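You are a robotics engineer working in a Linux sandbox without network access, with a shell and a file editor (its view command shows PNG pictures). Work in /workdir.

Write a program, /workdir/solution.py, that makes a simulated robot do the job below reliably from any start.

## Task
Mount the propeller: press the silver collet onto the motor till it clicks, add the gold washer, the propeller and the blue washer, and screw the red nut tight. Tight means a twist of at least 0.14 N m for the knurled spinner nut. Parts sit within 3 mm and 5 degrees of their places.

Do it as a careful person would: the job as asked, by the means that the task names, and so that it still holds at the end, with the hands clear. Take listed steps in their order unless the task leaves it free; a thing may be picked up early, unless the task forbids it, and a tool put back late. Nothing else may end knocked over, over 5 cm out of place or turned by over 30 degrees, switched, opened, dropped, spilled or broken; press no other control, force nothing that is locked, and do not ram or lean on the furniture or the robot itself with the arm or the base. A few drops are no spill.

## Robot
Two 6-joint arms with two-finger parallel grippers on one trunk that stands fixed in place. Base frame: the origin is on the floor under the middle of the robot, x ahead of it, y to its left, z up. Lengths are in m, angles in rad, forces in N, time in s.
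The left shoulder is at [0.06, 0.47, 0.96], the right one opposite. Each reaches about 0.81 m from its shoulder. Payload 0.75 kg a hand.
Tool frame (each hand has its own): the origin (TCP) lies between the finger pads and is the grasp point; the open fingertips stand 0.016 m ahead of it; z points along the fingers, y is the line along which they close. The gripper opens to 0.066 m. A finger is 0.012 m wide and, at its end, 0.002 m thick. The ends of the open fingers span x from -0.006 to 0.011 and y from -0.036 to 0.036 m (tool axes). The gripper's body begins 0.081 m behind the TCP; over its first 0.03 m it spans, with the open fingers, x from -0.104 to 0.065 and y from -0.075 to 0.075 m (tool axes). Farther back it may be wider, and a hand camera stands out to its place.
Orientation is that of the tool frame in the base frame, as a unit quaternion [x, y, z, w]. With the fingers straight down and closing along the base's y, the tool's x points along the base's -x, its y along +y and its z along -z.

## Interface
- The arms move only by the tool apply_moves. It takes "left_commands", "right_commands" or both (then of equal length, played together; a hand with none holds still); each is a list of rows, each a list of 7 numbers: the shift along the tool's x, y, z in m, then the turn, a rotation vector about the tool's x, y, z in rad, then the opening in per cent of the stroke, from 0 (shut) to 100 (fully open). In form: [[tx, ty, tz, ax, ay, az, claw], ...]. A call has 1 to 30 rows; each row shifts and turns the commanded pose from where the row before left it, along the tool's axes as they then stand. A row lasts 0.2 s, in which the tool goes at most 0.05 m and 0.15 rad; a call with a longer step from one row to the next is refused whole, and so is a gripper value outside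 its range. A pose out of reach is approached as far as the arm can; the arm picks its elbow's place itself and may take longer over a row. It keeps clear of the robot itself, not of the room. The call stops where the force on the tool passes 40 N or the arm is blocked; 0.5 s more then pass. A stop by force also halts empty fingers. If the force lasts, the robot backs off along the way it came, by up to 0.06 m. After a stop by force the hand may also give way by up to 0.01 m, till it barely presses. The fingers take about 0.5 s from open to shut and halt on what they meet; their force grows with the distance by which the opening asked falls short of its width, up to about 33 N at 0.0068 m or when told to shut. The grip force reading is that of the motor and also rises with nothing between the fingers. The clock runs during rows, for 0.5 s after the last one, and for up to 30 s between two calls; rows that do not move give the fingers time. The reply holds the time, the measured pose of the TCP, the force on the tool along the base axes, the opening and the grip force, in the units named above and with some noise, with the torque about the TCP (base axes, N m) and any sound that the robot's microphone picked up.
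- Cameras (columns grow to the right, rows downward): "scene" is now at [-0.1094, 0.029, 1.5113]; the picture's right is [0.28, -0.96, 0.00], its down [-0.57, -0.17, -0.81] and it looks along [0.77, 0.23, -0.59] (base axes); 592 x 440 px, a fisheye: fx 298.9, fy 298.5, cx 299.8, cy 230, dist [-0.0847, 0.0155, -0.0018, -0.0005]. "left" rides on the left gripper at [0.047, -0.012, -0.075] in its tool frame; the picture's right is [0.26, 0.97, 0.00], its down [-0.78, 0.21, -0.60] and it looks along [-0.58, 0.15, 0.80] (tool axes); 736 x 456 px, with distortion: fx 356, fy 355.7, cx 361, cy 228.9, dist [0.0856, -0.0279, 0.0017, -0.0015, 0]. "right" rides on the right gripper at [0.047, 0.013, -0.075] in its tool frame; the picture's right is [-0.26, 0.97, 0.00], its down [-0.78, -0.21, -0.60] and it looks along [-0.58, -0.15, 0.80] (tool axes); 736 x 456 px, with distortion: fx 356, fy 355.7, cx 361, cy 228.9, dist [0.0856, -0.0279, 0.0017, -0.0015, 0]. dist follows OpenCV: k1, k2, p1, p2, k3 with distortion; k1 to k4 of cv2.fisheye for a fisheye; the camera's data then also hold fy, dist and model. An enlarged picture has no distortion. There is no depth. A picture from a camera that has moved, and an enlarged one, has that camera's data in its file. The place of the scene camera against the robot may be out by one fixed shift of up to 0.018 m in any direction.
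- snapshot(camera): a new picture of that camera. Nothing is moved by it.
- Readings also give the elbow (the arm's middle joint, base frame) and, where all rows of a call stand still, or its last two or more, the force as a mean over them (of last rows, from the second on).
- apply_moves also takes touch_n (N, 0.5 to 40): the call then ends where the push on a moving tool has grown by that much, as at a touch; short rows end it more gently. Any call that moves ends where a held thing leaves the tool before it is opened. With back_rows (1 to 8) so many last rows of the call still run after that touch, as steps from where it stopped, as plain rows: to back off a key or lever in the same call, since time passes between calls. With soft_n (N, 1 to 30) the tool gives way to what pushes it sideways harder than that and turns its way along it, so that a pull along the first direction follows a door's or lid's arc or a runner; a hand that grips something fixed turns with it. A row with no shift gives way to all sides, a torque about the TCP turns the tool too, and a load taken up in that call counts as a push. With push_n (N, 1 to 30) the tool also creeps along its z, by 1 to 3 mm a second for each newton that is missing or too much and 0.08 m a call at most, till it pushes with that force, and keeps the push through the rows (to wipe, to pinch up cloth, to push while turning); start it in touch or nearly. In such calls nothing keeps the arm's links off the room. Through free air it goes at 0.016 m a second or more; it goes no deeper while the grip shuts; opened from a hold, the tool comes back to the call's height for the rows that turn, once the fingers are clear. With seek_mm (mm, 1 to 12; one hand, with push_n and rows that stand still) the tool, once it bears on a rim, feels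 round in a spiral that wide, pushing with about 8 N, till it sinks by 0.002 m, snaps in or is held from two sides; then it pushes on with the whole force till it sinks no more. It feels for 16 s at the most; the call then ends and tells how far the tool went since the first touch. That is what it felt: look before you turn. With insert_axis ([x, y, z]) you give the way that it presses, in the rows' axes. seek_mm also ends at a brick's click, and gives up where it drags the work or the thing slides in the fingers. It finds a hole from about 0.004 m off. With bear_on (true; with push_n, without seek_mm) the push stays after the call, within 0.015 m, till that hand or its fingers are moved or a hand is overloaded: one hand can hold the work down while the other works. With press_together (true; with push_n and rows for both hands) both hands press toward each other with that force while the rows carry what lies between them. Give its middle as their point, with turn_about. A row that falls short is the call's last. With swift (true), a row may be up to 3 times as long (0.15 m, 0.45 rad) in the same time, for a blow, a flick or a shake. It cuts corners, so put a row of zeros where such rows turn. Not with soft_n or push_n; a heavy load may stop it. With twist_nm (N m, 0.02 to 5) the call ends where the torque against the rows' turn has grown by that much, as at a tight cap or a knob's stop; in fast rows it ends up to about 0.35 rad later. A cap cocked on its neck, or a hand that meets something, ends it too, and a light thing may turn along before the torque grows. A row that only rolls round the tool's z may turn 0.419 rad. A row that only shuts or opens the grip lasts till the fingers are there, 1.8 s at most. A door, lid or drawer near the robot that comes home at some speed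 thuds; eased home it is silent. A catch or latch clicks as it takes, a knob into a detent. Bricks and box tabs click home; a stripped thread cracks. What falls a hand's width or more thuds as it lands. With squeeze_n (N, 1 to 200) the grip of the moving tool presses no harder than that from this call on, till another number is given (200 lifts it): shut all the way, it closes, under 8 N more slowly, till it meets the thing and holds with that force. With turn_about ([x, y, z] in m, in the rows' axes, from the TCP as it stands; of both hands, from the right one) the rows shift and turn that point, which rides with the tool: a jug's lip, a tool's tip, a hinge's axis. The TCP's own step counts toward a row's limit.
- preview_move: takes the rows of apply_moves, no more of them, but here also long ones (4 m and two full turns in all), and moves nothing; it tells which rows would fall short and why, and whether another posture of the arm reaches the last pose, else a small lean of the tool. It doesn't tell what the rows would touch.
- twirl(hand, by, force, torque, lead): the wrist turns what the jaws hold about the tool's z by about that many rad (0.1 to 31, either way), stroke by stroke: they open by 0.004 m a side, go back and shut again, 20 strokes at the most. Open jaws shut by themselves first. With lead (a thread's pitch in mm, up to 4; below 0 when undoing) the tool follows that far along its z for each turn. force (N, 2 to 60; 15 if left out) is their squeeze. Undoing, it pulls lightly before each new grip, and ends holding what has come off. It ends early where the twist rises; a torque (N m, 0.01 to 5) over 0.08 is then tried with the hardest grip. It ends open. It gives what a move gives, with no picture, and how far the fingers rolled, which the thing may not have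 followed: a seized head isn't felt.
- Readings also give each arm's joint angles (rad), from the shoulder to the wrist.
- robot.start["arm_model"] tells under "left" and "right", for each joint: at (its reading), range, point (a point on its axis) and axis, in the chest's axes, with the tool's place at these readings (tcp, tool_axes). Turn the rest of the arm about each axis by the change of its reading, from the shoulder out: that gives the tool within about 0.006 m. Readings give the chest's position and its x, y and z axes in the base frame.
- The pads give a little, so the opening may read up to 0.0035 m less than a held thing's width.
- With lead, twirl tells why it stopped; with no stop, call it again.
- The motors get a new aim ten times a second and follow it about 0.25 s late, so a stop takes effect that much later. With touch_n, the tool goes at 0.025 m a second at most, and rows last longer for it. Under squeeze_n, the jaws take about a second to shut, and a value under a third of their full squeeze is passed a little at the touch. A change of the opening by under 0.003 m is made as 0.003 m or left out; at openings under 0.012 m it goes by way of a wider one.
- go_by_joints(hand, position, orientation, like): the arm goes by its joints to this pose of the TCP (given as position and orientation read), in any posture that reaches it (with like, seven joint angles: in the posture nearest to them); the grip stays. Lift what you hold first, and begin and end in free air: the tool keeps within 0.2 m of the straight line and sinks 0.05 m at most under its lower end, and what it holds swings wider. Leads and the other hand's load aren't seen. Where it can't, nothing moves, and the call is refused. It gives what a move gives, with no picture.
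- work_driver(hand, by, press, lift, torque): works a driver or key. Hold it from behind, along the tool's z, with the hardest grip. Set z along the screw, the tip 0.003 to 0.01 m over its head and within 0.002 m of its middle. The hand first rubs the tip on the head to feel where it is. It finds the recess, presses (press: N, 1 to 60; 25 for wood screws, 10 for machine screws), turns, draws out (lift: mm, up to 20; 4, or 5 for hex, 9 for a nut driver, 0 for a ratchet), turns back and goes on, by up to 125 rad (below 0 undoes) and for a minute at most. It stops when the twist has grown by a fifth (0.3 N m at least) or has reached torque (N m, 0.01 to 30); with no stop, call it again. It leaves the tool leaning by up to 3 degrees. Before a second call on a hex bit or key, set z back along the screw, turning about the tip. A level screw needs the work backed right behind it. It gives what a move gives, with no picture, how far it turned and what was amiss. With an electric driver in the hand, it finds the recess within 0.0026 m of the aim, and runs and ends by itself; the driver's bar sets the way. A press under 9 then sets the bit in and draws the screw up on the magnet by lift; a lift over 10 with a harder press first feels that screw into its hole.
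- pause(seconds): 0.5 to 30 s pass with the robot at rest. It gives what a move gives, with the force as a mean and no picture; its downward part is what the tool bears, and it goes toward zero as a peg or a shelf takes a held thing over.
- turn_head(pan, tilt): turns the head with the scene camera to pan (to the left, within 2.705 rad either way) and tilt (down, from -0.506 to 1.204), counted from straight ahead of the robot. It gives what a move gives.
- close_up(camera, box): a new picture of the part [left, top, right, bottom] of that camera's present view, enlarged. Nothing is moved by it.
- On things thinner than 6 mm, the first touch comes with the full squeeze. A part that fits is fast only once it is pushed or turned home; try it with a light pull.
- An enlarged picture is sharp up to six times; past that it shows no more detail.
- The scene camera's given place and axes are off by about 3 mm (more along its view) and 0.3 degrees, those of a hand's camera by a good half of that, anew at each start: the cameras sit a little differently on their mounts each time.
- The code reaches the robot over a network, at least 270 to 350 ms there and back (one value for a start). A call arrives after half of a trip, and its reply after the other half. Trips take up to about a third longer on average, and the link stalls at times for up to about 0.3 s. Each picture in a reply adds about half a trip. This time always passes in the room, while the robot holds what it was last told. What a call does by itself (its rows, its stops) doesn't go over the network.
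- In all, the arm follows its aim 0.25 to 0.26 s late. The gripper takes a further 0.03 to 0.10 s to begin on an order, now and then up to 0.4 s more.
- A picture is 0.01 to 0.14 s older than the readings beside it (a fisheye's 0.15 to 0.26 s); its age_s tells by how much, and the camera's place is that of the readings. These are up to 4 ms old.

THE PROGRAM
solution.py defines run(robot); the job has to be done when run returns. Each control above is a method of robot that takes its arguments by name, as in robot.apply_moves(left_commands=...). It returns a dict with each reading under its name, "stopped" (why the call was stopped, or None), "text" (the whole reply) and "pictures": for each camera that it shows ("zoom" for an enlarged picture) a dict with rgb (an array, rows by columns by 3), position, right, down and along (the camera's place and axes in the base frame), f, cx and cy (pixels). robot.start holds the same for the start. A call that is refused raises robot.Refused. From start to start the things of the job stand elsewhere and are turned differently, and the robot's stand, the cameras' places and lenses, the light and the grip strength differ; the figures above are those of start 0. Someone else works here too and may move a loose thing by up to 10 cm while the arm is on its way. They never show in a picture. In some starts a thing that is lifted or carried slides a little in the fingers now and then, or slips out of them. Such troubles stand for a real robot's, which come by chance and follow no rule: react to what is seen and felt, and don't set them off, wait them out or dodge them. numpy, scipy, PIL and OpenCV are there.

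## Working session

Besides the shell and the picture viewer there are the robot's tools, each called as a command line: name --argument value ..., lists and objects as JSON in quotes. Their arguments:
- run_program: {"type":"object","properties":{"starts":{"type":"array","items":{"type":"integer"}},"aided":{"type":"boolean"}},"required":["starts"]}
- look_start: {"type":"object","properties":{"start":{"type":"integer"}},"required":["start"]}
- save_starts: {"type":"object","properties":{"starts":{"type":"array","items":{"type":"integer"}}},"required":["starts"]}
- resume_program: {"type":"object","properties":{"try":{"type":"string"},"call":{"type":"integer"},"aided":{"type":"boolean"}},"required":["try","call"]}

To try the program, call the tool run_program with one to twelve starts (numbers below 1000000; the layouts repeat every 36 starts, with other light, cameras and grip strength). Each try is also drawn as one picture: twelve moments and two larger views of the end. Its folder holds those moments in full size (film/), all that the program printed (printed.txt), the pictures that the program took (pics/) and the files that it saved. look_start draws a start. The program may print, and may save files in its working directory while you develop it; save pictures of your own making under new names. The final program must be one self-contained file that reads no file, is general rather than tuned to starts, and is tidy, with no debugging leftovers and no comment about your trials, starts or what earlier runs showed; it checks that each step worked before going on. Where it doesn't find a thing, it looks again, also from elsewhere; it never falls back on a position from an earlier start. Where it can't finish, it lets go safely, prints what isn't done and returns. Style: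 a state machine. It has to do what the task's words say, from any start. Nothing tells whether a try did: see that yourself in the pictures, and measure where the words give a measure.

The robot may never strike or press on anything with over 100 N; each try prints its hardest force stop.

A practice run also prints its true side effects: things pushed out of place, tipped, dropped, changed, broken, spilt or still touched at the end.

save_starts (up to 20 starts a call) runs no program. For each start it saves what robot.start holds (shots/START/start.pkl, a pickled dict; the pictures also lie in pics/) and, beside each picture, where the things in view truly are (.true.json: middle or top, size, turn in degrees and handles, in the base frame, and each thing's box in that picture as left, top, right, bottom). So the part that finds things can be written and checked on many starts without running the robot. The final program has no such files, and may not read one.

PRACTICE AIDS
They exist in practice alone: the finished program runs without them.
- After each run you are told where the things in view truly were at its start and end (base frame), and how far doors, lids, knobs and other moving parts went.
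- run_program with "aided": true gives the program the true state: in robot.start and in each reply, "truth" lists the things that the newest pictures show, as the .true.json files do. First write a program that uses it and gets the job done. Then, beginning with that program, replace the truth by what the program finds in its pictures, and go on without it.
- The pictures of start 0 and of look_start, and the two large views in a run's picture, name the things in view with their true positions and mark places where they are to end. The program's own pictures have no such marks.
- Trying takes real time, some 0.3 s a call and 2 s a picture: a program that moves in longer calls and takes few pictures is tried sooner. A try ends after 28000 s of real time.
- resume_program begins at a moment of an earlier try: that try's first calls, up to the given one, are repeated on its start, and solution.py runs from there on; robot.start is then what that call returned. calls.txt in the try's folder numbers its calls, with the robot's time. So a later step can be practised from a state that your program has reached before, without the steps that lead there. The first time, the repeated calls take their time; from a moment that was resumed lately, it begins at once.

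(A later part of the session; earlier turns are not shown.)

```bash
cd /workdir; cat src/38_search.py src/40_bench.py
```

```text
# ---------------------------------------------------------------- searching for parts

def lying(shape, tilt, height, turns):
    """Poses of the shape with its axis tilted from the upright and its middle at this height."""
    return list(frame(height * UP) @ spin(2, np.array(turns) * DEG) @ spin(1, tilt * DEG) @ frame(-shape.middle))


# The ways in which a thing may rest on the bench, as poses with its middle over the origin.
RESTING = {
    MOTOR: [np.eye(4)],
    COLLET: [np.eye(4), *lying(COLLET, 96, 6 * MM, range(0, 360, 12))],
    GOLD: [np.eye(4), *lying(GOLD, 90, GOLD.radius, range(0, 180, 15))],
    PROPELLER: list(spin(2, np.arange(0, 180, 3) * DEG)),
    BLUE: [np.eye(4)],
    NUT: [np.eye(4), *lying(NUT, 90, NUT.radius, range(0, 360, 12))],
}
PROPPED = {GOLD: lying(GOLD, 22, 11 * MM, range(0, 360, 45)), BLUE: [frame(PEG_SEAT * UP)]}


def lies_down(pose):
    return abs(pose[2, 2]) < 0.5


def turned(pose, turn, point):
    """The pose turned by this rotation vector about the point."""
    return frame(point, rot(turn)) @ frame(-point) @ pose


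def search(view, shape, spots, count=4):
    """The likeliest resting poses of the shape over the given spots (x, y), the best first."""
    resting = RESTING[shape] + PROPPED.get(shape, [])
    spots = np.c_[spots, np.full(len(spots), BENCH_Z)]
    blur = 0.4 * shape.radius / view.pixel_size(spots.mean(0))
    tinted = cv2.GaussianBlur(view.colour(shape.colour), (0, 0), blur)
    spots = spots[look_up(view, tinted, apply(resting[-1], [shape.middle]), spots)[:, 0] > 0.15]
    if shape is PROPELLER:
        spots = spots[between_tips(view, spots)]
    side = 0.2 * (view.eye[2] - BENCH_Z)
    cells, found = np.floor(spots[:, :2] / side) @ (1000, 1), []
    for cell in np.unique(cells):
        group = spots[cells == cell]
        centre = group.mean(0)
        scores = np.array([scan(view, shape, shifted(pose, centre), group - centre) for pose in resting])
        for _ in range(2):
            k, i = np.unravel_index(scores.argmax(), scores.shape)
            found.append((scores[k, i], shifted(resting[k], group[i])))
            scores[:, norm(group - group[i]) < 15 * MM] = 0
    best = []
    for score, pose in sorted(found, key=lambda entry: -entry[0]):
        if score > 0 and all(norm(apply(pose, shape.middle) - apply(p, shape.middle)) > 8 * MM for p in best):
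            best.append(pose)
    return best[:count]


def between_tips(view, spots):
    """Which spots have something orange at the distance of a blade's tip."""
    orange = cv2.GaussianBlur(view.colour("orange"), (0, 0), 2)
    tips = look_up(view, orange, ring(116 * MM, 6 * MM, 90), spots)
    return tips.max(1, initial=0) > 0.6


def triangulate(first, second, shape, pose, others):
    """The part's pose from two sets of views.  The first ones alone gave this pose, but they
    cannot tell how high the part lies or how it is tilted towards them."""
    middle = apply(pose, shape.middle)
    ray = unit(first[0].eye - middle)
    lowest = apply(pose, shape.skin[0])[:, 2].min() - BENCH_Z
    shifts = np.outer(np.arange(-4 * MM, 24 * MM, MM) - lowest, ray / ray[2])
    shifts = (shifts[:, None] + grid(span(MM, MM), span(MM, MM), [0])).reshape(-1, 3)
    pivot = unit(np.cross(ray, pose[:3, 2]))
    coarse, starts = second.reduced(0.45 * MM, middle), []
    for tilt in span(18 * DEG, 6 * DEG) if lies_down(pose) else [0]:
        tilted = turned(pose, tilt * pivot, middle)
        scores = scan(coarse, shape, tilted, shifts, others)
        starts.append((scores.max(), shifted(tilted, shifts[scores.argmax()])))
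    starts.sort(key=lambda entry: -entry[0])
    turn = (10, 10, 0) if shape is GOLD else 4
    fits = [fit([*first, second], shape, start, leeway(1.5, turn), others) for _, start in starts[:3]]
    best = max(fits, key=lambda f: f.score)
    return judge([second], shape, best.pose, others)


def in_fingers(views, shape, pose, tool, others):
    """The pose of a held part, which may have slid or swung from the expected one."""
    middle = apply(pose, shape.middle)
    coarse = [view.reduced(0.45 * MM, middle) for view in views]
    shifts = grid(span(10 * MM, MM), [0], span(10 * MM, MM)) @ tool[:3, :3].T
    starts = []
    for swing in span(30 * DEG, 6 * DEG):
        swung = turned(pose, swing * tool[:3, 1], apply(tool, PINCH))
        scores = sum(scan(view, shape, swung, shifts, others) for view in coarse)
        starts.append((scores.max(), shifted(swung, shifts[scores.argmax()])))
    starts.sort(key=lambda entry: -entry[0])
    spread = leeway((2.5, 0.8, 2.5), (1.5, 5, 1.5), tool[:3, :3])
    expected = fit(views, shape, pose, spread, others)
    slid = max((fit(views, shape, start, spread, others) for _, start in starts[:2]), key=lambda f: f.score)
    return slid if slid.score > 1.15 * expected.score else expected


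def on_axis(views, shape, seat, rise, others):
    """The pose of a part that sits on its seat, or up to `rise` above it."""
    if shape is PROPELLER:
        seat = max(seat @ np.array(RESTING[shape]),
                   key=lambda pose: colour_score(views[0], shape, pose, np.zeros((1, 3)))[0])
    coarse = [view.reduced(0.45 * MM, seat[:3, 3]) for view in views]
    heights = np.arange(-MM, rise, MM)
    scores = [sum(scan(view, shape, shifted(seat, height * UP), np.zeros((1, 3)), others)[0]
                  for view in coarse) for height in heights]
    starts = (seat, shifted(seat, heights[np.argmax(scores)] * UP))
    return max((fit(views, shape, start, leeway((0.4, 0.4, 1.5), 1.5), others) for start in starts),
               key=lambda f: f.score)


# ---------------------------------------------------------------- the map of the bench

def on_bench(pose, rays):
    """Where rays, given in a camera's axes, meet the bench top (x, y)."""
    rays = rays @ pose[:3, :3].T
    return pose[:2, 3] + rays[:, :2] * ((BENCH_Z - pose[2, 3]) / rays[:, 2:])


def rays_to(pose, spots):
    return apply(inverse(pose), np.c_[spots, np.full(len(spots), BENCH_Z)])


def grain(top):
    """The fine pattern of the bare wood in a view from above, and where the wood is bare."""
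    bare = cv2.erode((top.colour("wood") > 0.5).astype(np.float32), np.ones((7, 7)))

    def blur(image, sigma):
        return (cv2.GaussianBlur(image * bare, (0, 0), sigma)
                / (cv2.GaussianBlur(bare, (0, 0), sigma) + 1e-4))

    light = np.log(top.rgb.sum(2, dtype=np.float32) + 3)
    detail = blur(light, 0.9) - blur(light, 4)
    return np.clip(detail / (np.sqrt(blur(detail ** 2, 5)) + 0.003), -2, 2) * bare, bare


class BenchMap:
    """The head camera's enlarged pictures, joined into one view from above."""

    CORNER = np.array([0.15, -0.55])
    SIZE = (700, 1200)

    def __init__(self, tiles):
        self.tiles = tiles
        self.camera = tiles[0].pose
        self.grain = np.zeros(self.SIZE, np.float32)
        bare, count = np.zeros_like(self.grain), np.zeros_like(self.grain)
        colours = np.zeros(self.SIZE + (3,), np.float32)
        for tile in tiles:
            self.top = tile.from_above(self.CORNER, self.SIZE, MM)
            pattern, weight = grain(self.top)
            self.grain += pattern
            bare += weight
            colours += self.top.rgb * self.top.valid[..., None]
            count += self.top.valid
        self.grain /= np.maximum(bare, 1)
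        self.bare = bare > 0
        self.top.rgb = (colours / np.maximum(count, 1)[..., None]).astype(np.uint8)
        self.top.valid, self.top.maps = count > 0, {}

    def cell(self, points):
        cells = np.rint((np.asarray(points)[..., :2] - self.CORNER) / MM).astype(int)
        return np.clip(cells, 0, np.array(self.SIZE) - 1)

    def match(self, view, half, reach, stride):
        """Patches of grain in the view: their rays, and their places on the map."""
        low, high = self.cell(view.eye - 0.36), self.cell(view.eye + 0.36)
        if (high - low).min() < 60:
            return np.zeros((0, 3)), np.zeros((0, 2))
        corner = self.CORNER + low * MM
        pattern, bare = grain(view.from_above(corner, high - low, MM))
        side = 2 * half + 1
        share = cv2.blur(bare, (side, side))
        known = np.pad(self.grain, reach + half)[low[0]:, low[1]:]
        found = []
        for i, j in grid(*(np.arange(half, n - half, stride) for n in high - low)):
            if share[i, j] < 0.7:
                continue
            patch = pattern[i - half:i + half + 1, j - half:j + half + 1]
            window = known[i:i + side + 2 * reach, j:j + side + 2 * reach]
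            likeness = cv2.matchTemplate(window, patch, cv2.TM_CCORR) / patch.size
            a, b = np.unravel_index(likeness.argmax(), likeness.shape)
            if 0 < a < 2 * reach and 0 < b < 2 * reach and likeness[a, b] > 0.12:
                found.append((i, j, i + a - reach + summit(*likeness[a - 1:a + 2, b]),
                              j + b - reach + summit(*likeness[a, b - 1:b + 2])))
        found = np.reshape(found, (-1, 4)) * MM + np.tile(corner, 2)
        return rays_to(view.pose, found[:, :2]), found[:, 2:]

    def place(self, view, rough):
        """Correct the view's pose by the grain; gives the matches that agree, or None."""
        start = view.pose
        stages = [(16, 50, 20, 1.0)] * rough + [(12, 8, 16, 0.5), (10, 3, 12, 0.3)]
        for half, reach, stride, tolerance in stages:
            rays, spots = self.match(view, half, reach, stride)
            if reach > 10 and len(spots):
                agree = consensus(on_bench(view.pose, rays), spots)
                rays, spots = rays[agree], spots[agree]
            if len(spots) < 6:
                view.pose = start
                return None
            pose = view.pose

            def misfit(step):
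                errors = (on_bench(nudged(pose, step), rays) - spots) / (tolerance * MM)
                return np.r_[errors.ravel(), step[:3] / 0.02, step[3:] / 0.08]

            step = least_squares(misfit, np.zeros(6), loss="cauchy", x_scale=[MM] * 3 + [0.005] * 3).x
            view.pose = nudged(pose, step)
        agree = norm(on_bench(view.pose, rays) - spots) < 0.6 * MM
        if agree.sum() < max(25, 0.4 * len(spots)):
            view.pose = start
            return None
        return rays[agree], spots[agree]


def summit(before, at, after):
    return 0.5 * (before - after) / (before - 2 * at + after - 1e-9)


def consensus(expected, spots):
    """The largest group of matches that are displaced alike."""
    shift, apart = spots - expected, norm(expected[:, None] - expected)
    alike = norm(shift[:, None] - shift) < 1.5 * MM + 0.1 * apart
    neighbours = (alike & (apart < 0.08)).sum(1)
    return alike[neighbours.argmax()] & (neighbours >= 3)
```

```bash
cd /workdir; cat src/50_kinematics.py src/55_arm.py src/60_eyes.py
```

```text
# ---------------------------------------------------------------- kinematics and calibration

UPPER_ARM, FOREARM, HAND_LENGTH = 0.3059, 0.3, 0.1997
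JOINT_LOW = np.array([-2.9, -1.5, 0.22, -2.9, 0.25, -2.95])
JOINT_HIGH = np.array([2.9, 1.35, 2.6, 2.9, 1.98, 2.95])


def links(shoulder, angles):
    """Elbow and wrist positions and the tool's pose for (a stack of) joint angles."""
    a = np.moveaxis(angles, -1, 0)
    elbow = frame(shoulder) @ spin(2, a[0]) @ spin(1, a[1]) @ frame(UPPER_ARM * UP)
    wrist = elbow @ spin(1, a[2]) @ frame(FOREARM * UP)
    tool = wrist @ spin(2, a[3]) @ spin(1, a[4]) @ spin(2, a[5]) @ frame(HAND_LENGTH * UP)
    return elbow[..., :3, 3], wrist[..., :3, 3], tool


def forward(shoulder, angles):
    return links(shoulder, angles)[2]


def solve(shoulder, tool):
    """Joint angles, elbow up, for (a stack of) tool poses; a straight elbow if out of reach."""
    x, y, z = np.moveaxis(tool[..., :3, 3] - HAND_LENGTH * tool[..., :3, 2] - shoulder, -1, 0)
    cosine = (x * x + y * y + z * z - UPPER_ARM ** 2 - FOREARM ** 2) / (2 * UPPER_ARM * FOREARM)
    waist, elbow = np.arctan2(y, x), np.arccos(np.clip(cosine, -1, 1))
    pitch = (np.arctan2(np.hypot(x, y), z)
             - np.arctan2(FOREARM * np.sin(elbow), UPPER_ARM + FOREARM * np.cos(elbow)))
    w = spin(1, -pitch - elbow) @ spin(2, -waist) @ tool
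    return np.stack([waist, pitch, elbow, np.arctan2(w[..., 1, 2], w[..., 0, 2]),
                     np.arccos(np.clip(w[..., 2, 2], -1, 1)),
                     np.arctan2(w[..., 2, 1], -w[..., 2, 0])], -1)


def slack(angles):
    """How far the joints are from the nearest end of their working range."""
    return np.minimum(angles - JOINT_LOW, JOINT_HIGH - angles).min(-1)


class ArmModel:
    """Where the hand truly is, given the joint readings.

    Its errors are six joint offsets, a shift and turn of the camera on its mount and a shift
    of the shoulder.  What the newest picture still shows beyond these is kept as `rest`.
    """

    PRIOR = np.r_[[1.5 * DEG] * 3, [3.5 * DEG] * 3, [1.2 * MM] * 3, [0.2 * DEG] * 3, [0.7 * MM] * 3]
    LOOSE = np.r_[PRIOR[:12], [4 * MM] * 3]
    NOISE = np.r_[[0.3 * MM] * 3, [0.08 * DEG] * 3]

    def __init__(self, shoulder, mount):
        self.shoulder, self.mount = shoulder, mount
        self.errors, self.rest = np.zeros(15), np.zeros(6)
        self.sightings = []

    def camera_with(self, errors, angles):
        tool = forward(self.shoulder + errors[12:], angles + errors[:6])
        return tool @ nudged(self.mount, errors[6:12])

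    def tool(self, angles):
        tool = forward(self.shoulder + self.errors[12:], angles + self.errors[:6])
        return frame(tool[..., :3, 3] + self.rest[:3], rot(self.rest[3:]) @ tool[..., :3, :3])

    def camera(self, angles):
        return self.tool(angles) @ nudged(self.mount, self.errors[6:12])

    def angles(self, tool):
        """The joint readings at which the hand is truly at this pose."""
        tool = frame(tool[..., :3, 3] - self.rest[:3], rot(-self.rest[3:]) @ tool[..., :3, :3])
        return solve(self.shoulder + self.errors[12:], tool) - self.errors[:6]

    def room(self, angles):
        """The joints' slack, as read and in truth."""
        return np.minimum(slack(angles), (angles + self.errors[:6] - JOINT_LOW)[..., [2, 4]].min(-1))

    def learn(self, angles, camera):
        """Take in one more sighting of the camera's true pose."""
        self.sightings.append((angles, camera))
        readings, seen = (np.array(column) for column in zip(*self.sightings[-40:]))

        def misfit(scaled):
            cameras = self.camera_with(scaled * self.LOOSE, readings)
            turns = rotvec(cameras[:, :3, :3] @ np.swapaxes(seen[:, :3, :3], 1, 2))
            gaps = np.c_[cameras[:, :3, 3] - seen[:, :3, 3], turns]
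            return np.r_[(gaps / self.NOISE).ravel(), scaled]

        self.errors = least_squares(misfit, self.errors / self.LOOSE, loss="soft_l1",
                                    f_scale=2, max_nfev=12).x * self.LOOSE
        self.rest = np.zeros(6)
        tool = camera @ inverse(nudged(self.mount, self.errors[6:12]))
        self.rest = difference(tool, self.tool(angles))


HEAD_PRIOR = np.r_[[10 * MM] * 3, [0.3 * DEG] * 3]


def calibrate(head, models, shots):
    """Solve for the head camera's error and the arms' errors together.

    Each shot is (model, joint readings, located pose, rays of the hand camera, the same spots
    as rays of the head camera).  Gives the head camera's correction and each shot's pose.
    """
    shots = [(m, q, pose, a[::len(a) // 60 + 1], b[::len(a) // 60 + 1]) for m, q, pose, a, b in shots]
    first = 6 + 15 * len(models)

    def unpack(x):
        errors = x[6:first].reshape(-1, 15) * ArmModel.PRIOR
        poses = [nudged(shot[2], step * ArmModel.NOISE) for shot, step in zip(shots, x[first:].reshape(-1, 6))]
        return x[:6] * HEAD_PRIOR, errors, poses

    def misfit(x):
        correction, errors, poses = unpack(x)
        true_head, terms = nudged(head, correction), [x[:first]]
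        for (model, angles, _, own, theirs), pose in zip(shots, poses):
            terms.append((on_bench(pose, own) - on_bench(true_head, theirs)).ravel() / (0.25 * MM))
            expected = model.camera_with(errors[models.index(model)], angles)
            terms.append(difference(pose, expected) / ArmModel.NOISE)
        return np.concatenate(terms)

    result = least_squares(misfit, np.zeros(first + 6 * len(shots)), method="lm", max_nfev=600)
    correction, errors, poses = unpack(result.x)
    for model, own in zip(models, errors):
        model.errors = own
    return correction, poses


# ---------------------------------------------------------------- moving an arm

FULL_OPENING = 66 * MM
# How far each joint yields to one newton metre.
GIVE = np.array([0.2, 0.19, 0.2, 0.65, 0.6, 2.0]) * DEG


def softness(angles):
    """Each joint's sag under gravity and its play from friction, at (a stack of) joint angles."""
    load = 0.72 * np.sin(angles[..., 1:2]) + 0.44 * np.sin(angles[..., 1:2] + angles[..., 2:3]) + 0.03
    sag = np.array([0, 0, -0.45, 0, 0, 0]) + load * np.array([0, -1.25, 0, 0, 0, 0])
    play = np.array([0.12, 0.15, 0.35, 0.1, 0.2, 0.08]) + np.abs(load) * np.array([0, 0.6, 0, 0, 0, 0])
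    return sag * DEG, play * DEG


class Interrupted(Exception):
    """A move did not get to its end."""


class Arm:
    """One arm: its readings, the joint angles that it is commanded to, and its moves.

    A soft joint rests short of its command by its sag under gravity, and by its play against
    the way it came.  Moves add both to the command.
    """

    def __init__(self, robot, side):
        self.robot, self.side = robot, side
        start = robot.start
        self.outward = 1 if side == "left" else -1
        self.shoulder = np.array(start["chest position"]) + (0.06, 0.47 * self.outward, 0.0)
        mount = inverse(self.read_pose(start)) @ View.of(start["pictures"][side]).pose
        self.model = ArmModel(self.shoulder, mount)
        self.heard = ""
        self.note(start)
        self.aim, self.opening = None, FULL_OPENING
        self.home = solve(self.shoulder, frame((0.25, 0.58 * self.outward, 1.12)) @ spin(1, np.pi))

    def read_pose(self, reply):
        return frame(reply[self.side + "_position"],
                     Rotation.from_quat(reply[self.side + "_orientation"]).as_matrix())

    def note(self, reply):
        self.reply = reply
        self.angles = solve(self.shoulder, self.read_pose(reply))
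        self.width = reply[self.side + "_gripper_width"]
        self.heard += str(reply.get("heard", ""))

    @property
    def pose(self):
        return self.model.tool(self.angles)

    @property
    def parked(self):
        return np.abs(self.angles - self.home).max() < 0.1

    def raised(self, angles, height):
        """The same posture with the whole arm swung up at the shoulder, by so much at the hand."""
        reach = norm((forward(self.shoulder, angles)[:3, 3] - self.shoulder)[:2])
        return angles - height / reach * np.eye(6)[1]

    def send(self, steps, **options):
        rows = np.c_[steps, np.full(len(steps), 100 * self.opening / FULL_OPENING)]
        self.note(self.robot.apply_moves(**{self.side + "_commands": rows.tolist()}, **options))
        return self.reply["stopped"]

    def regain(self):
        """Set the commanded pose outright, where it is in doubt."""
        if self.aim is None:
            aim = self.angles + softness(self.angles)[0]
            pose = forward(self.shoulder, aim)
            quaternion = Rotation.from_matrix(pose[:3, :3]).as_quat()
            self.note(self.robot.go_by_joints(
                hand=self.side, position=pose[:3, 3].tolist(), orientation=quaternion.tolist(),
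                like=list(self.reply[self.side + "_joint angles"])))
            self.aim = aim

    def command(self, aims, **options):
        """Command the joints through these angles, one row each; tells why it stopped, if so."""
        for first in range(0, len(aims), 30):
            chunk = np.vstack([self.aim, aims[first:first + 30]])
            poses = forward(self.shoulder, chunk)
            steps = inverse(poses[:-1]) @ poses[1:]
            stopped = self.send(np.c_[steps[:, :3, 3], rotvec(steps[:, :3, :3])], **options)
            self.aim = None if stopped else chunk[-1]
            if stopped:
                return stopped
        return None

    def aims_for(self, path, afresh, dwell=1):
        """The commands that take the joints through the angles of the path.

        Unless it starts afresh, a joint that goes on the way it came keeps the lead that it has.
        """
        if self.model.room(path).min() < min(self.model.room(self.angles), 0) - 0.12:
            raise Interrupted("the pose is out of reach")
        self.regain()
        path = np.vstack([self.angles, path])
        steps = np.diff(path, axis=0)
        way = np.sign(steps) * (np.abs(steps).sum(0) > 0.03 * DEG)
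        way = np.vstack([way[:1], way])
        sag, play = softness(path)
        most = play[0] + 0.6 * DEG
        lead = np.clip(self.aim - self.angles - sag[0], -most, most) * (not afresh)
        aims = path + sag + np.where((way == 0) | (way * lead > play), lead, way * play)
        return np.vstack([aims, *[aims[-1]] * dwell])

    def follow(self, path, afresh=False, dwell=1):
        stopped = self.command(self.aims_for(path, afresh, dwell))
        if stopped:
            raise Interrupted(stopped)

    def rows_for(self, start, end, speed):
        """How many rows a move in joint space needs at this share of the top speed."""
        poses = forward(self.shoulder, np.linspace(start, end, 13))
        steps = inverse(poses[:-1]) @ poses[1:]
        need = max(norm(steps[:, :3, 3]).max() / 0.045, norm(rotvec(steps[:, :3, :3])).max() / 0.14)
        return max(1, int(np.ceil(12 * need / speed)))

    def travel(self, waypoints, speed=0.55):
        """Go through the waypoints, straight in joint space."""
        path = []
        for start, end in zip([self.angles, *waypoints], waypoints):
            count = self.rows_for(start, end, speed) + 1
            t = np.arange(1, count + 1) / count
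            share = t - 0.4 * np.sin(2 * np.pi * t) / (2 * np.pi)
            path.extend(start + share[:, None] * (end - start))
        self.follow(np.array(path), afresh=True)
        if np.abs(self.angles - path[-1]).max() > 5 * DEG:
            self.aim = None
            raise Interrupted("the arm fell short")

    def glide(self, target, step=6 * MM, afresh=False):
        """Go along the straight line to the target pose."""
        start = self.pose
        change = difference(target, start)
        count = max(1, int(np.ceil(max(norm(change[:3]) / step, norm(change[3:]) / 0.05))))
        poses = np.array([nudged(start, change * k / count) for k in range(1, count + 1)])
        self.follow(self.model.angles(poses), afresh)

    def settle(self, target, sideways, upward, tries=5):
        """Creep up to the target pose in small corrections."""
        for _ in range(tries):
            pose = self.pose
            error = difference(target, pose)
            level = abs(error[2]) < upward
            if level and norm(error[:2]) < sideways and norm(error[3:]) < 1.5 * DEG:
                break
            error[2] *= not level
            moved = self.model.tool(self.angles + 1e-4 * np.eye(6))
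            weights = 1 / np.r_[0.2 * MM, 0.2 * MM, 0.8 * MM, [0.5 * DEG] * 3]
            rows = np.array([difference(p, pose) for p in moved]).T / 1e-4 * weights[:, None]
            ease = np.array([0.5, 0.01 if level else 0.5, 0.5, 0.3, 0.3, 0.5]) * DEG
            step = np.linalg.solve(rows.T @ rows + np.diag(ease ** -2), rows.T @ (error * weights))
            self.follow(self.angles + 0.8 * step[None], dwell=0)

    def seek(self):
        """Go down and feel round, till what the hand holds has slipped on and sinks no more."""
        self.regain()
        lower = self.model.angles(shifted(self.pose, -10 * MM * UP))
        step = inverse(forward(self.shoulder, self.angles)) @ forward(self.shoulder, lower)
        self.aim = None
        self.send(np.zeros((2, 6)), push_n=6, seek_mm=6, insert_axis=unit(step[:3, 3]).tolist())

    def push(self, force, point):
        """Bear straight up (below zero: down) at the point, by the joints' springs alone."""
        self.regain()
        moved = self.model.tool(self.angles + 1e-4 * np.eye(6)) @ inverse(self.pose)
        torques = force * (moved[:, 2] @ np.r_[point, 1] - point[2]) / 1e-4
        sag, play = softness(self.angles)
        aim = self.angles + sag + GIVE * torques + play * np.tanh(torques / 0.3)
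        return self.command(np.linspace(self.aim, aim, 5)[[1, 2, 3, 4, 4]])

    def grip(self, opening, squeeze=200):
        self.opening = opening
        if self.send(np.zeros((1, 6)), squeeze_n=squeeze):
            self.aim = None

    def withdraw(self, opening):
        """Open the fingers so far, and draw them up and away."""
        self.grip(opening)
        self.travel([self.raised(self.angles, 55 * MM)], speed=0.25)


# ---------------------------------------------------------------- looking

class Eyes:
    """Takes pictures and gives them their true camera poses."""

    TILE = 98

    def __init__(self, robot):
        self.robot = robot
        robot.turn_head(pan=0.1, tilt=0.85)
        robot.pause(seconds=0.5)
        self.woods, self.corrections = {}, {"scene": np.eye(4)}
        self.wide = self.snapshot("scene")
        self.map = None

    def snapshot(self, camera):
        view = View.of(self.robot.snapshot(camera=camera)["pictures"][camera])
        view.wood = view.find_wood()
        if view.wood is None:
            view.wood = self.woods.get(camera, TYPICAL_WOOD)
        self.woods[camera] = view.wood
        return view

    def close_up(self, camera, wide, centre, size):
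        size = np.array(size, float)
        low = np.clip(centre - size / 2, 0, np.array(wide.rgb.shape[1::-1]) - size)
        reply = self.robot.close_up(camera=camera, box=[*low.tolist(), *(low + size).tolist()])
        view = View.of(reply["pictures"]["zoom"])
        view.pose, view.wood = self.corrections[camera] @ view.pose, self.woods[camera]
        return view

    def survey(self):
        """Map the bench anew with the head camera."""
        pixels = self.wide.project(grid([0.22, 0.45, 0.72], [-0.45, 0.05, 0.58], [BENCH_Z]))
        low, high = pixels.min(0) + self.TILE / 2, pixels.max(0) - self.TILE / 2
        centres = grid(np.linspace(low[0], high[0], 4), np.linspace(low[1], high[1], 2))
        tiles = [self.close_up("scene", self.wide, c, (self.TILE, self.TILE)) for c in centres]
        woods = [w for w in (tile.find_wood() for tile in tiles) if w is not None]
        if woods:
            self.woods["scene"] = np.median(woods, 0)
        for tile in tiles:
            tile.wood = self.woods["scene"]
        self.map = BenchMap(tiles)

    def correct_head(self, step):
        self.corrections["scene"] = nudged(self.map.camera, step) @ inverse(self.map.camera)
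        for view in (self.wide, *self.map.tiles):
            view.pose = self.corrections["scene"] @ view.pose
        self.map = BenchMap(self.map.tiles)

    def from_head(self, point, arm=None):
        """An enlarged picture of the point; the given arm's hand may be in the way."""
        view = self.close_up("scene", self.wide, self.wide.project(point), (self.TILE, self.TILE))
        view.hand = arm and (arm.pose, arm.width)
        return view

    def around_hand(self, arm):
        """A picture of the hand camera.  If it shows enough bench, the arm's model learns from it."""
        view = self.snapshot(arm.side)
        read = view.pose
        arm.angles = solve(arm.shoulder, read @ inverse(arm.model.mount))
        view.pose = arm.model.camera(arm.angles)
        view.placed = bool(self.map.place(view, False) or self.map.place(view, True))
        if view.placed:
            arm.model.learn(arm.angles, view.pose)
        self.corrections[arm.side] = view.pose @ inverse(read)
        view.hand = (arm.pose, arm.width)
        return view

    def from_hand(self, arm, point, breadth=0.11):
        """An enlarged picture of the point, about so wide there."""
        wide = self.around_hand(arm)
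        size = np.clip(breadth / wide.pixel_size(point), 150, 600)
        view = self.close_up(arm.side, wide, wide.project(point), (size, 0.62 * size))
        view.hand, view.placed = wide.hand, wide.placed
        return view
```

```bash
cd /workdir; cat src/65_room.py src/70_plan.py src/75_wrench.py
```

```text
# ---------------------------------------------------------------- what is in the way

def box(low, high, step):
    """Points on the top and the sides of a box whose corners are given in mm."""
    points = grid(*(np.linspace(a, b, int((b - a) / step) + 2) for a, b in zip(low, high)))
    return points[(points == high).any(1) | (points[:, :2] == low[:2]).any(1)] * MM


STAND = np.vstack([
    box((-42, -55, 8), (42, 55, 9), 7), box((-20, -20, 12), (20, 20, 60), 6),
    box((20, -20, 12), (38, 20, 50), 7), box((-6, -33, 12), (6, -22, 85), 6),
    box((-3, -41, 74), (3, -33, 80), 6), MOTOR.surface(6 * MM)[0],
    *(box((x - 8, y - 8, 49), (x + 8, y + 8, 56), 8) for x in (-22, 22) for y in (-22, 22))])
PEGS = grid([-27, 27], [-27, 27])
BLOCK = np.vstack([box((-52, -52, 9), (52, 52, 10), 7),
                   *(box((x - 3, y - 3, 12), (x + 3, y + 3, 25), 6) for x, y in PEGS)])
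BLADES = np.array([(side * x, y * half, 6 + side * y * rise)
                   for x, half, rise in zip(range(16, 128, 5), np.interp(range(16, 128, 5), (16, 60, 126), (5, 12, 4)),
                                            np.interp(range(16, 128, 5), (16, 60, 126), (3, 4, 1)))
                   for side in (-1, 1) for y in (-1, 0, 1)]) * MM
# Further back on the bench stand other things: from so far behind the motor, up to so high.
CLUTTER = ((0.13, 0.04), (0.2, 0.1), (0.28, 0.3))


def bulk(shape):
    """Points all over a part."""
    return np.vstack([shape.skin[0], BLADES]) if shape is PROPELLER else shape.skin[0]


def find_block(top, washer):
    """The peg block's pose, given that this washer sits on one of its pegs; else None."""
    poses = (frame((*washer[:2, 3], BENCH_Z)) @ spin(2, np.arange(0, 360, 2) * DEG)
             @ frame((*PEGS[0] * MM, 0)))
    edge = box((-1000, -1000, 0), (1000, 1000, 0), 200)
    edge = edge[np.abs(edge).max(1) == 1]
    dark = np.maximum(top.colour("grey"), top.colour("black"))
    inside, outside = ([look_up(top, dark, apply(pose, edge * half + 10 * MM * UP), np.zeros((1, 3))).mean()
                        for pose in poses] for half in (48 * MM, 60 * MM))
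    scores = np.subtract(inside, outside)
    return poses[scores.argmax()] if scores.max() > 0.3 else None


class Room:
    """The things on the bench as points, and how well a hand keeps clear of them."""

    BODY_MARGIN = 5 * MM

    def __init__(self, motor, block, things):
        clouds = [apply(motor, STAND), *(apply(pose, bulk(shape)) for shape, pose in things)]
        if block is not None:
            clouds.append(apply(block, BLOCK))
        self.points, self.motor = np.vstack(clouds), motor[:3, 3]

    def above_bench(self, tools, opening):
        """How far the hand, at each of these poses, stays above the bench and its clutter."""
        axes, origins = tools[..., :3, :3], tools[..., :3, 3:]
        tips = (axes @ (FINGERTIPS * (1, opening, 1)).T + origins)[..., 2, :] - BENCH_Z
        x, _, z = np.moveaxis(axes @ BODY_CORNERS.T + origins, -2, 0)
        body = z - BENCH_Z
        for behind, height in CLUTTER:
            body = np.minimum(body, np.maximum(self.motor[0] + behind - x, z - BENCH_Z - height))
        return np.minimum(tips.min(-1), body.min(-1) - self.BODY_MARGIN)

    def clearance(self, arm, angles, shut, opened, load=None):
        """The least gap round the arm, and round the points that it carries, at each posture."""
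        tools = arm.model.tool(angles)
        elbows, wrists, _ = links(arm.shoulder, angles + arm.model.errors[:6])
        gaps = self.above_bench(tools, opened)
        for k, (tool, elbow, wrist) in enumerate(zip(tools, elbows, wrists)):
            local = in_frames(tool, self.points)
            high = self.points[self.points[:, 2] > min(wrist[2], elbow[2]) - 0.1] - wrist
            along = np.clip(high @ (elbow - wrist) / FOREARM ** 2, 0, 1)
            gaps[k] = min(gaps[k], finger_gap(local, shut, opened).min(),
                          body_gap(local).min() - self.BODY_MARGIN,
                          norm(high - along[:, None] * (elbow - wrist)).min(initial=1) - 0.055)
            if load is not None:
                gaps[k] = min(gaps[k], cdist(local[::2], load).min(), apply(tool, load)[:, 2].min() - BENCH_Z)
        return gaps

    def route(self, arm, goal, load=None):
        """Waypoints to the goal, with the arm raised on the way as far as is needed."""
        ends = np.array([arm.angles, goal])
        width = max(arm.width, arm.opening)
        wanted = np.minimum(self.clearance(arm, ends, 0, width, load) - 2 * MM, 30 * MM)
        best = (-np.inf, None)
        for rise in (0.0, 0.12, 0.24, 0.36, 0.5, 0.65):
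            heights = forward(arm.shoulder, ends)[:, 2, 3]
            rises = np.maximum(rise - (heights - heights.min()) / 0.5, 0)
            raised = ends - rises[:, None] * np.eye(6)[1]
            count = 2 * arm.rows_for(*raised, 1.0) + 2
            gaps = self.clearance(arm, np.linspace(*raised, count), 0, width, load)
            needed = np.minimum(30 * MM, np.minimum(wanted[0] + 0.1 * np.linspace(0, 1, count) + rises[0],
                                                    wanted[1] + 0.1 * np.linspace(1, 0, count) + rises[1]))
            waypoints = [*raised[rises > 0.01], goal]
            if (gaps >= needed).all():
                return waypoints
            best = max(best, (gaps.min(), waypoints), key=lambda entry: entry[0])
        return best[1]


# ---------------------------------------------------------------- planning grasps

AROUND = spin(2, np.arange(0, 360, 10) * DEG)
LIFT = 40 * MM
RELAY_COST = 6.0


@dataclass(frozen=True)
class Grip:
    """The fingers pinch a part at this height on its axis, leaning from that axis by `lean`."""

    height: float
    lean: float
    width: float
    cost: float

    @property
    def opening(self):
        return self.width + 13 * MM

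    @property
    def mounts(self):
        return abs(self.lean) < 57 * DEG and self.width > 10 * MM

    @property
    def pose(self):
        """The tool's pose in the part's frame."""
        return frame(self.height * UP) @ spin(1, np.pi - self.lean) @ frame(-PINCH)

    def fits(self, width):
        """Whether fingers that have shut to this width may be holding the part."""
        return 0.5 * self.width < width < self.width + 6 * MM


def grips(leans, *stations):
    return [Grip(height * MM, lean * DEG, width * MM, cost)
            for height, width, cost in stations for lean in leans]


STEEP = range(-55, 56, 5)
SIDELONG = [side * lean for side in (-1, 1) for lean in range(60, 131, 10)]
GRIPS = {
    COLLET: grips(STEEP, (13, 12, 0)) + grips(SIDELONG, (13, 12, 0), (26, 7.7, 0.5)),
    GOLD: grips(STEEP, (8.5, 28, 0), (12, 28, 1)) + grips(SIDELONG, (6.5, 28, 0)),
    PROPELLER: grips(STEEP, (9, 22, 0)),
    BLUE: grips(STEEP, (4, 24, 0), (7, 24, 2)),
    NUT: grips(STEEP, (8.5, 30, 0), (12, 30, 1)) + grips(SIDELONG, (8, 30, 0)),
}


@dataclass
class Plan:
    """How a part that rests at `origin` is grasped, and where it is set down first, if at all."""

    cost: float
    arm: Arm = None
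    grip: Grip = None
    grasp: np.ndarray = None
    origin: np.ndarray = None
    relay: np.ndarray = None


def strain(arm, tools):
    """The cost of coming near the joints' limits at these poses; infinite beyond them."""
    room = arm.model.room(arm.model.angles(tools))
    return np.where(room > 0, 1.5 * np.maximum(1 - room / 0.3, 0) ** 2, np.inf)


def tightness(gap):
    """The cost of passing something so closely."""
    return np.where(gap > -3 * MM, np.maximum(2 - gap / (3 * MM), 0) ** 2 + 10 * (gap < 0.5 * MM), np.inf)


def cheapest(costs, surcharge, limit=1000):
    """The least of cost plus surcharge, and its index; surcharges are worked out only as needed."""
    best, choice = np.inf, None
    for flat in np.argsort(costs, axis=None)[:limit]:
        index = np.unravel_index(flat, costs.shape)
        if costs[index] >= best:
            break
        total = costs[index] + surcharge(*index)
        if total < best:
            best, choice = total, index
    return best, choice


def levelled(pose):
    """The same pose of a turned part, with its y axis level if it lies on its side."""
    if not lies_down(pose):
        return pose
    y = unit(np.cross(UP, pose[:3, 2]))
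    return frame(pose[:3, 3], np.array([np.cross(y, pose[:3, 2]), y, pose[:3, 2]]).T)


def way_out(pose, room):
    """The shift that lifts a part clear: upward, and away from the motor if that is near."""
    away = (pose[:3, 3] - room.motor) * (1, 1, 0)
    return LIFT * unit(UP + 0.5 * unit(away) * (15 * MM < norm(away) < 65 * MM))


class Planner:
    """Chooses how one part gets from where it lies to its seat on the motor.

    It shuns tool poses like those at which a pick has failed.
    """

    def __init__(self, arms, shape, seat, rise, room, head, failures):
        self.arms, self.shape, self.room, self.head = arms, shape, room, head
        self.seat, self.rise, self.failures = seat, rise, failures
        self.grips = GRIPS[shape]
        self.openings = np.array([grip.opening for grip in self.grips])
        self.own_costs = np.array([grip.cost for grip in self.grips])
        self.mount_costs = np.array([[self.mounting(arm, grip.pose).min() if grip.mounts else np.inf
                                      for grip in self.grips] for arm in arms])

    def mounting(self, arm, grasp):
        """The cost of seating the part with this grasp, for each way round the motor."""
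        tools = self.seat @ AROUND @ grasp
        cost = (strain(arm, tools) + strain(arm, shifted(tools, self.rise * UP))) / 2
        if self.shape is NUT:
            onward = [np.roll(cost, k) for k in range(1, 10)]
            cost = np.mean(onward[:3], 0) / 2 + np.minimum(onward, 3).mean(0) / 2 + cost / 2
        sight = self.seat[:3, 3] + FAR_SIGHT_LINE[:, 0] * unit(self.head - self.seat[:3, 3])
        hidden = body_gap(in_frames(tools, sight)).min(-1) < 8 * MM
        slant = angle_between((grasp @ arm.model.mount)[:3, 2], -UP)
        return cost + (slant / (60 * DEG)) ** 2 * (0.5 + hidden) + 0.3 * hidden

    def grasps(self, pose):
        """The tool's poses in the part's frame, by grip and by turn about the part's axis."""
        if self.shape is PROPELLER or lies_down(pose):
            offsets = np.array([0, -10, 10, -25, 25] * 2)
            turns, costs = spin(2, (offsets + np.repeat([0, 180], 5)) * DEG), (offsets / 25) ** 2
        else:
            turns, costs = AROUND, np.zeros(len(AROUND))
        return turns @ np.array([grip.pose for grip in self.grips])[:, None], costs

    def holding(self, pose):
        """The cost of holding the part where it rests, by arm, grip and turn, were nothing near."""
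        grasps, costs = self.grasps(pose)
        tools = pose @ grasps
        lifted = shifted(tools, way_out(pose, self.room))
        low = np.array([self.room.above_bench(t, opening) for t, opening in zip(tools, self.openings)])
        costs = costs + tightness(low) + self.own_costs[:, None]
        for failed in self.failures:
            offset = inverse(failed) @ tools
            similar = np.trace(offset[..., :3, :3], axis1=-2, axis2=-1) > 1 + 2 * np.cos(20 * DEG)
            costs = costs + 2 * (similar & (norm(offset[..., :3, 3]) < 15 * MM))
        return np.array([costs + (strain(arm, tools) + strain(arm, lifted)) / 2 for arm in self.arms])

    def crowding(self, pose, arm, grip, grasp):
        """What things nearby add to that cost."""
        tool = pose @ grasp
        tools = shifted(tool, np.outer([0, 0.3, 1], way_out(pose, self.room)))
        gap = self.room.clearance(arm, arm.model.angles(tools), grip.width, grip.opening).min()
        return tightness(gap) - tightness(self.room.above_bench(tool, grip.opening))

    def pick(self, pose, onward):
        """The best grasp of the resting part, given the cost of going on with each arm and grip."""
        grasps = self.grasps(pose)[0]
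        cost, index = cheapest(self.holding(pose) + onward[..., None], lambda a, g, t: self.crowding(
            pose, self.arms[a], self.grips[g], grasps[g, t]))
        if index is None:
            return Plan(np.inf)
        return Plan(cost, self.arms[index[0]], self.grips[index[1]], grasps[index[1:]], pose)

    def direct(self, pose):
        poses = [pose]
        if self.shape is GOLD and lies_down(pose):
            poses.append(pose @ frame(GOLD.height * UP) @ spin(1, np.pi))
        return min((self.pick(p, self.mount_costs) for p in poses), key=lambda plan: plan.cost)

    def by_relay(self, pose, rests):
        """A plan that first moves the part to one of the resting poses."""
        if not rests:
            return Plan(np.inf)
        holds = [self.holding(rest).min(-1) for rest in rests]
        onward = np.array([hold + (hold + self.mount_costs).min() for hold in holds])
        plan = self.pick(pose, onward.min(0))
        if plan.arm is None:
            return plan
        a, g = self.arms.index(plan.arm), self.grips.index(plan.grip)
        only = np.full(self.mount_costs.shape, np.inf)
        only[a, g] = 0
        cost, index = cheapest(onward[:, a, g], lambda r: self.pick(rests[r], only).cost
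                               + self.direct(rests[r]).cost - onward[r, a, g], 15)
        if index is None:
            return Plan(np.inf)
        plan.cost += cost - onward[:, a, g].min()
        plan.relay = rests[index[0]]
        return plan

    def landing(self, plan, grasp, rests):
        """The resting pose at which the part, as it is held, is best set down; or None."""
        if not rests:
            return None
        poses = np.array(rests)[:, None] @ AROUND[::18 if self.shape is PROPELLER else 1]
        tools = poses @ grasp
        low = self.room.above_bench(tools, plan.grip.opening) + 2 * MM
        costs = tightness(low) + strain(plan.arm, tools) + strain(plan.arm, shifted(tools, LIFT * UP))
        _, index = cheapest(costs, lambda r, t: tightness(5 * MM + self.room.clearance(
            plan.arm, plan.arm.model.angles(tools[r, t][None]), plan.grip.width, plan.grip.opening)[0]))
        return None if index is None else poses[index]


def free_rests(top, room, shape):
    """Poses in which the part could be set down on bare bench, well away from everything."""
    spots = room.motor[:2] + grid(np.arange(-0.08, 0.07, 0.02), np.arange(-0.34, 0.35, 0.02))
    spots = np.c_[spots, np.full(len(spots), BENCH_Z)]
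    bare = cv2.blur((top.colour("wood") > 0.2).astype(np.float32), (7, 7)) > 0.3
    space = cv2.distanceTransform(bare.astype(np.uint8), cv2.DIST_L2, 3) * MM
    gaps = np.minimum(look_up(top, space, spots, np.zeros((1, 3)))[0],
                      cdist(spots[:, :2], room.points[::3, :2]).min(1))
    away = norm(spots - room.motor)
    merit = np.minimum(gaps, 0.07) - 0.2 * np.abs(away - 0.2) - (away < 0.15) - (gaps < 0.035)
    rests = []
    for _ in range(5):
        if merit.max() < -0.5:
            break
        spot = spots[merit.argmax()]
        merit[norm(spots - spot) < 0.06] = -1
        rests += [shifted(pose, spot) for pose in RESTING[shape][::10 if shape is PROPELLER else 2]
                  if look_up(top, space, apply(pose, bulk(shape)), spot[None]).min() > 8 * MM]
    return rests


def viewpoint(arms, room, point, seen_from):
    """An arm and joint angles for a close look at the point, from another side than before."""
    leans = spin(1, np.pi - np.arange(-60, 21, 10) * DEG)
    tools, costs = [], []
    for arm in arms:
        ahead = apply(arm.model.mount, 0.19 * UP)
        tools.append(frame(point) @ AROUND[::2, None] @ leans @ frame(-ahead))
        towards = (tools[-1] @ arm.model.mount)[..., :3, 3] - point
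        costs.append(strain(arm, tools[-1]) + (angle_between(towards, UP) / (35 * DEG)) ** 2
                     + np.maximum(2.5 - angle_between(towards, seen_from - point) / (20 * DEG), 0) ** 2
                     + 0.1 * np.abs(arm.model.angles(tools[-1]) - arm.angles).sum(-1) + 0.5 * arm.parked)

    def obstruction(a, *index):
        arm, tool = arms[a], tools[a][index]
        sight = np.linspace(point, apply(tool, arm.model.mount[:3, 3]), 25)[4:]
        gap = room.clearance(arm, arm.model.angles(tool[None]), 0, FULL_OPENING)[0]
        return tightness(gap - 18 * MM) + max(3 - cdist(sight, room.points).min() / (7 * MM), 0) ** 2

    _, index = cheapest(np.array(costs), obstruction)
    if index is None:
        return None, None
    return arms[index[0]], arms[index[0]].model.angles(tools[index[0]][index[1:]])


# ---------------------------------------------------------------- turning the nut

PITCH = 1.25 * MM


class Wrench:
    """An arm that turns the nut by strokes: clockwise with shut fingers, and back with open ones.

    The hand goes round the nut at a lean, as it seldom reaches straight above it.  The fingers
    pinch at `grasp` (the tool's pose in the frame of the nut) when a stroke begins.
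    """

    OPENING = 41 * MM

    def __init__(self, arm, grasp, sweep):
        self.arm, self.grasp, self.sweep = arm, grasp, sweep
        self.done, self.droop = 0.0, np.zeros(3)

    @classmethod
    def best(cls, arms, room, nut):
        """The wrench with the longest easy stroke and the most upright hand; or None."""
        step, best, most = 5 * DEG, None, 0.0
        turns = spin(2, np.arange(72) * step)
        for arm, grip in itertools.product(arms, grips(range(-50, 51, 10), (10, 30, 0))):
            tools = nut @ turns @ grip.pose
            angles, higher = arm.model.angles(tools), arm.model.angles(shifted(tools, 15 * MM * UP))
            easy = np.minimum(arm.model.room(angles), arm.model.room(higher)) > 0.12
            easy &= np.abs(np.roll(angles, 1, 0) - angles).max(1) < 3 * step
            if easy.sum() * step <= most:
                continue
            easy[easy] = room.clearance(arm, angles[easy], grip.width, grip.opening) > 5 * MM
            runs = np.cumprod([np.roll(easy, k) for k in range(72)], 0).sum(0)
            sweep = (runs.max() - 1) * step
            if sweep * np.cos(grip.lean) > most:
                most = sweep * np.cos(grip.lean)
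                best = cls(arm, turns[runs.argmax()] @ grip.pose, sweep)
        return best

    def angles(self, nut, turn):
        """The joint angles at so far into the stroke."""
        return self.arm.model.angles(shifted(nut @ spin(2, -turn) @ self.grasp, self.droop))

    def path(self, nut, end, step):
        count = int(np.ceil(abs(end - self.done) / step)) + 1
        return self.angles(nut, np.linspace(self.done, end, max(count, 2))[1:])

    def turn(self, nut, squeeze, step, **options):
        """Grip the nut and make one stroke; tells why it stopped short, if so."""
        arm = self.arm
        arm.grip(0, squeeze)
        if abs(arm.width - 2 * NUT.radius) > 6 * MM:
            raise Interrupted("the fingers missed the nut")
        stopped = arm.command(arm.aims_for(self.path(nut, self.sweep, step), True), **options)
        offset = inverse(nut) @ arm.pose @ inverse(self.grasp)
        middle = self.sweep / 2
        self.done = np.clip(middle + wrap(-np.arctan2(offset[1, 0], offset[0, 0]) - middle), 0, self.sweep)
        return stopped

    def back(self, nut):
        """Open and go back to where a stroke begins, learning how far the hand droops there."""
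        self.arm.grip(self.OPENING)
        self.arm.follow(self.path(nut, 0.0, 0.13), afresh=True)
        self.done = 0.0
        error = (nut @ self.grasp - self.arm.pose)[:3, 3]
        self.droop = np.clip(self.droop + (0.3, 0.3, 0.5) * error, -8 * MM, 8 * MM)
```

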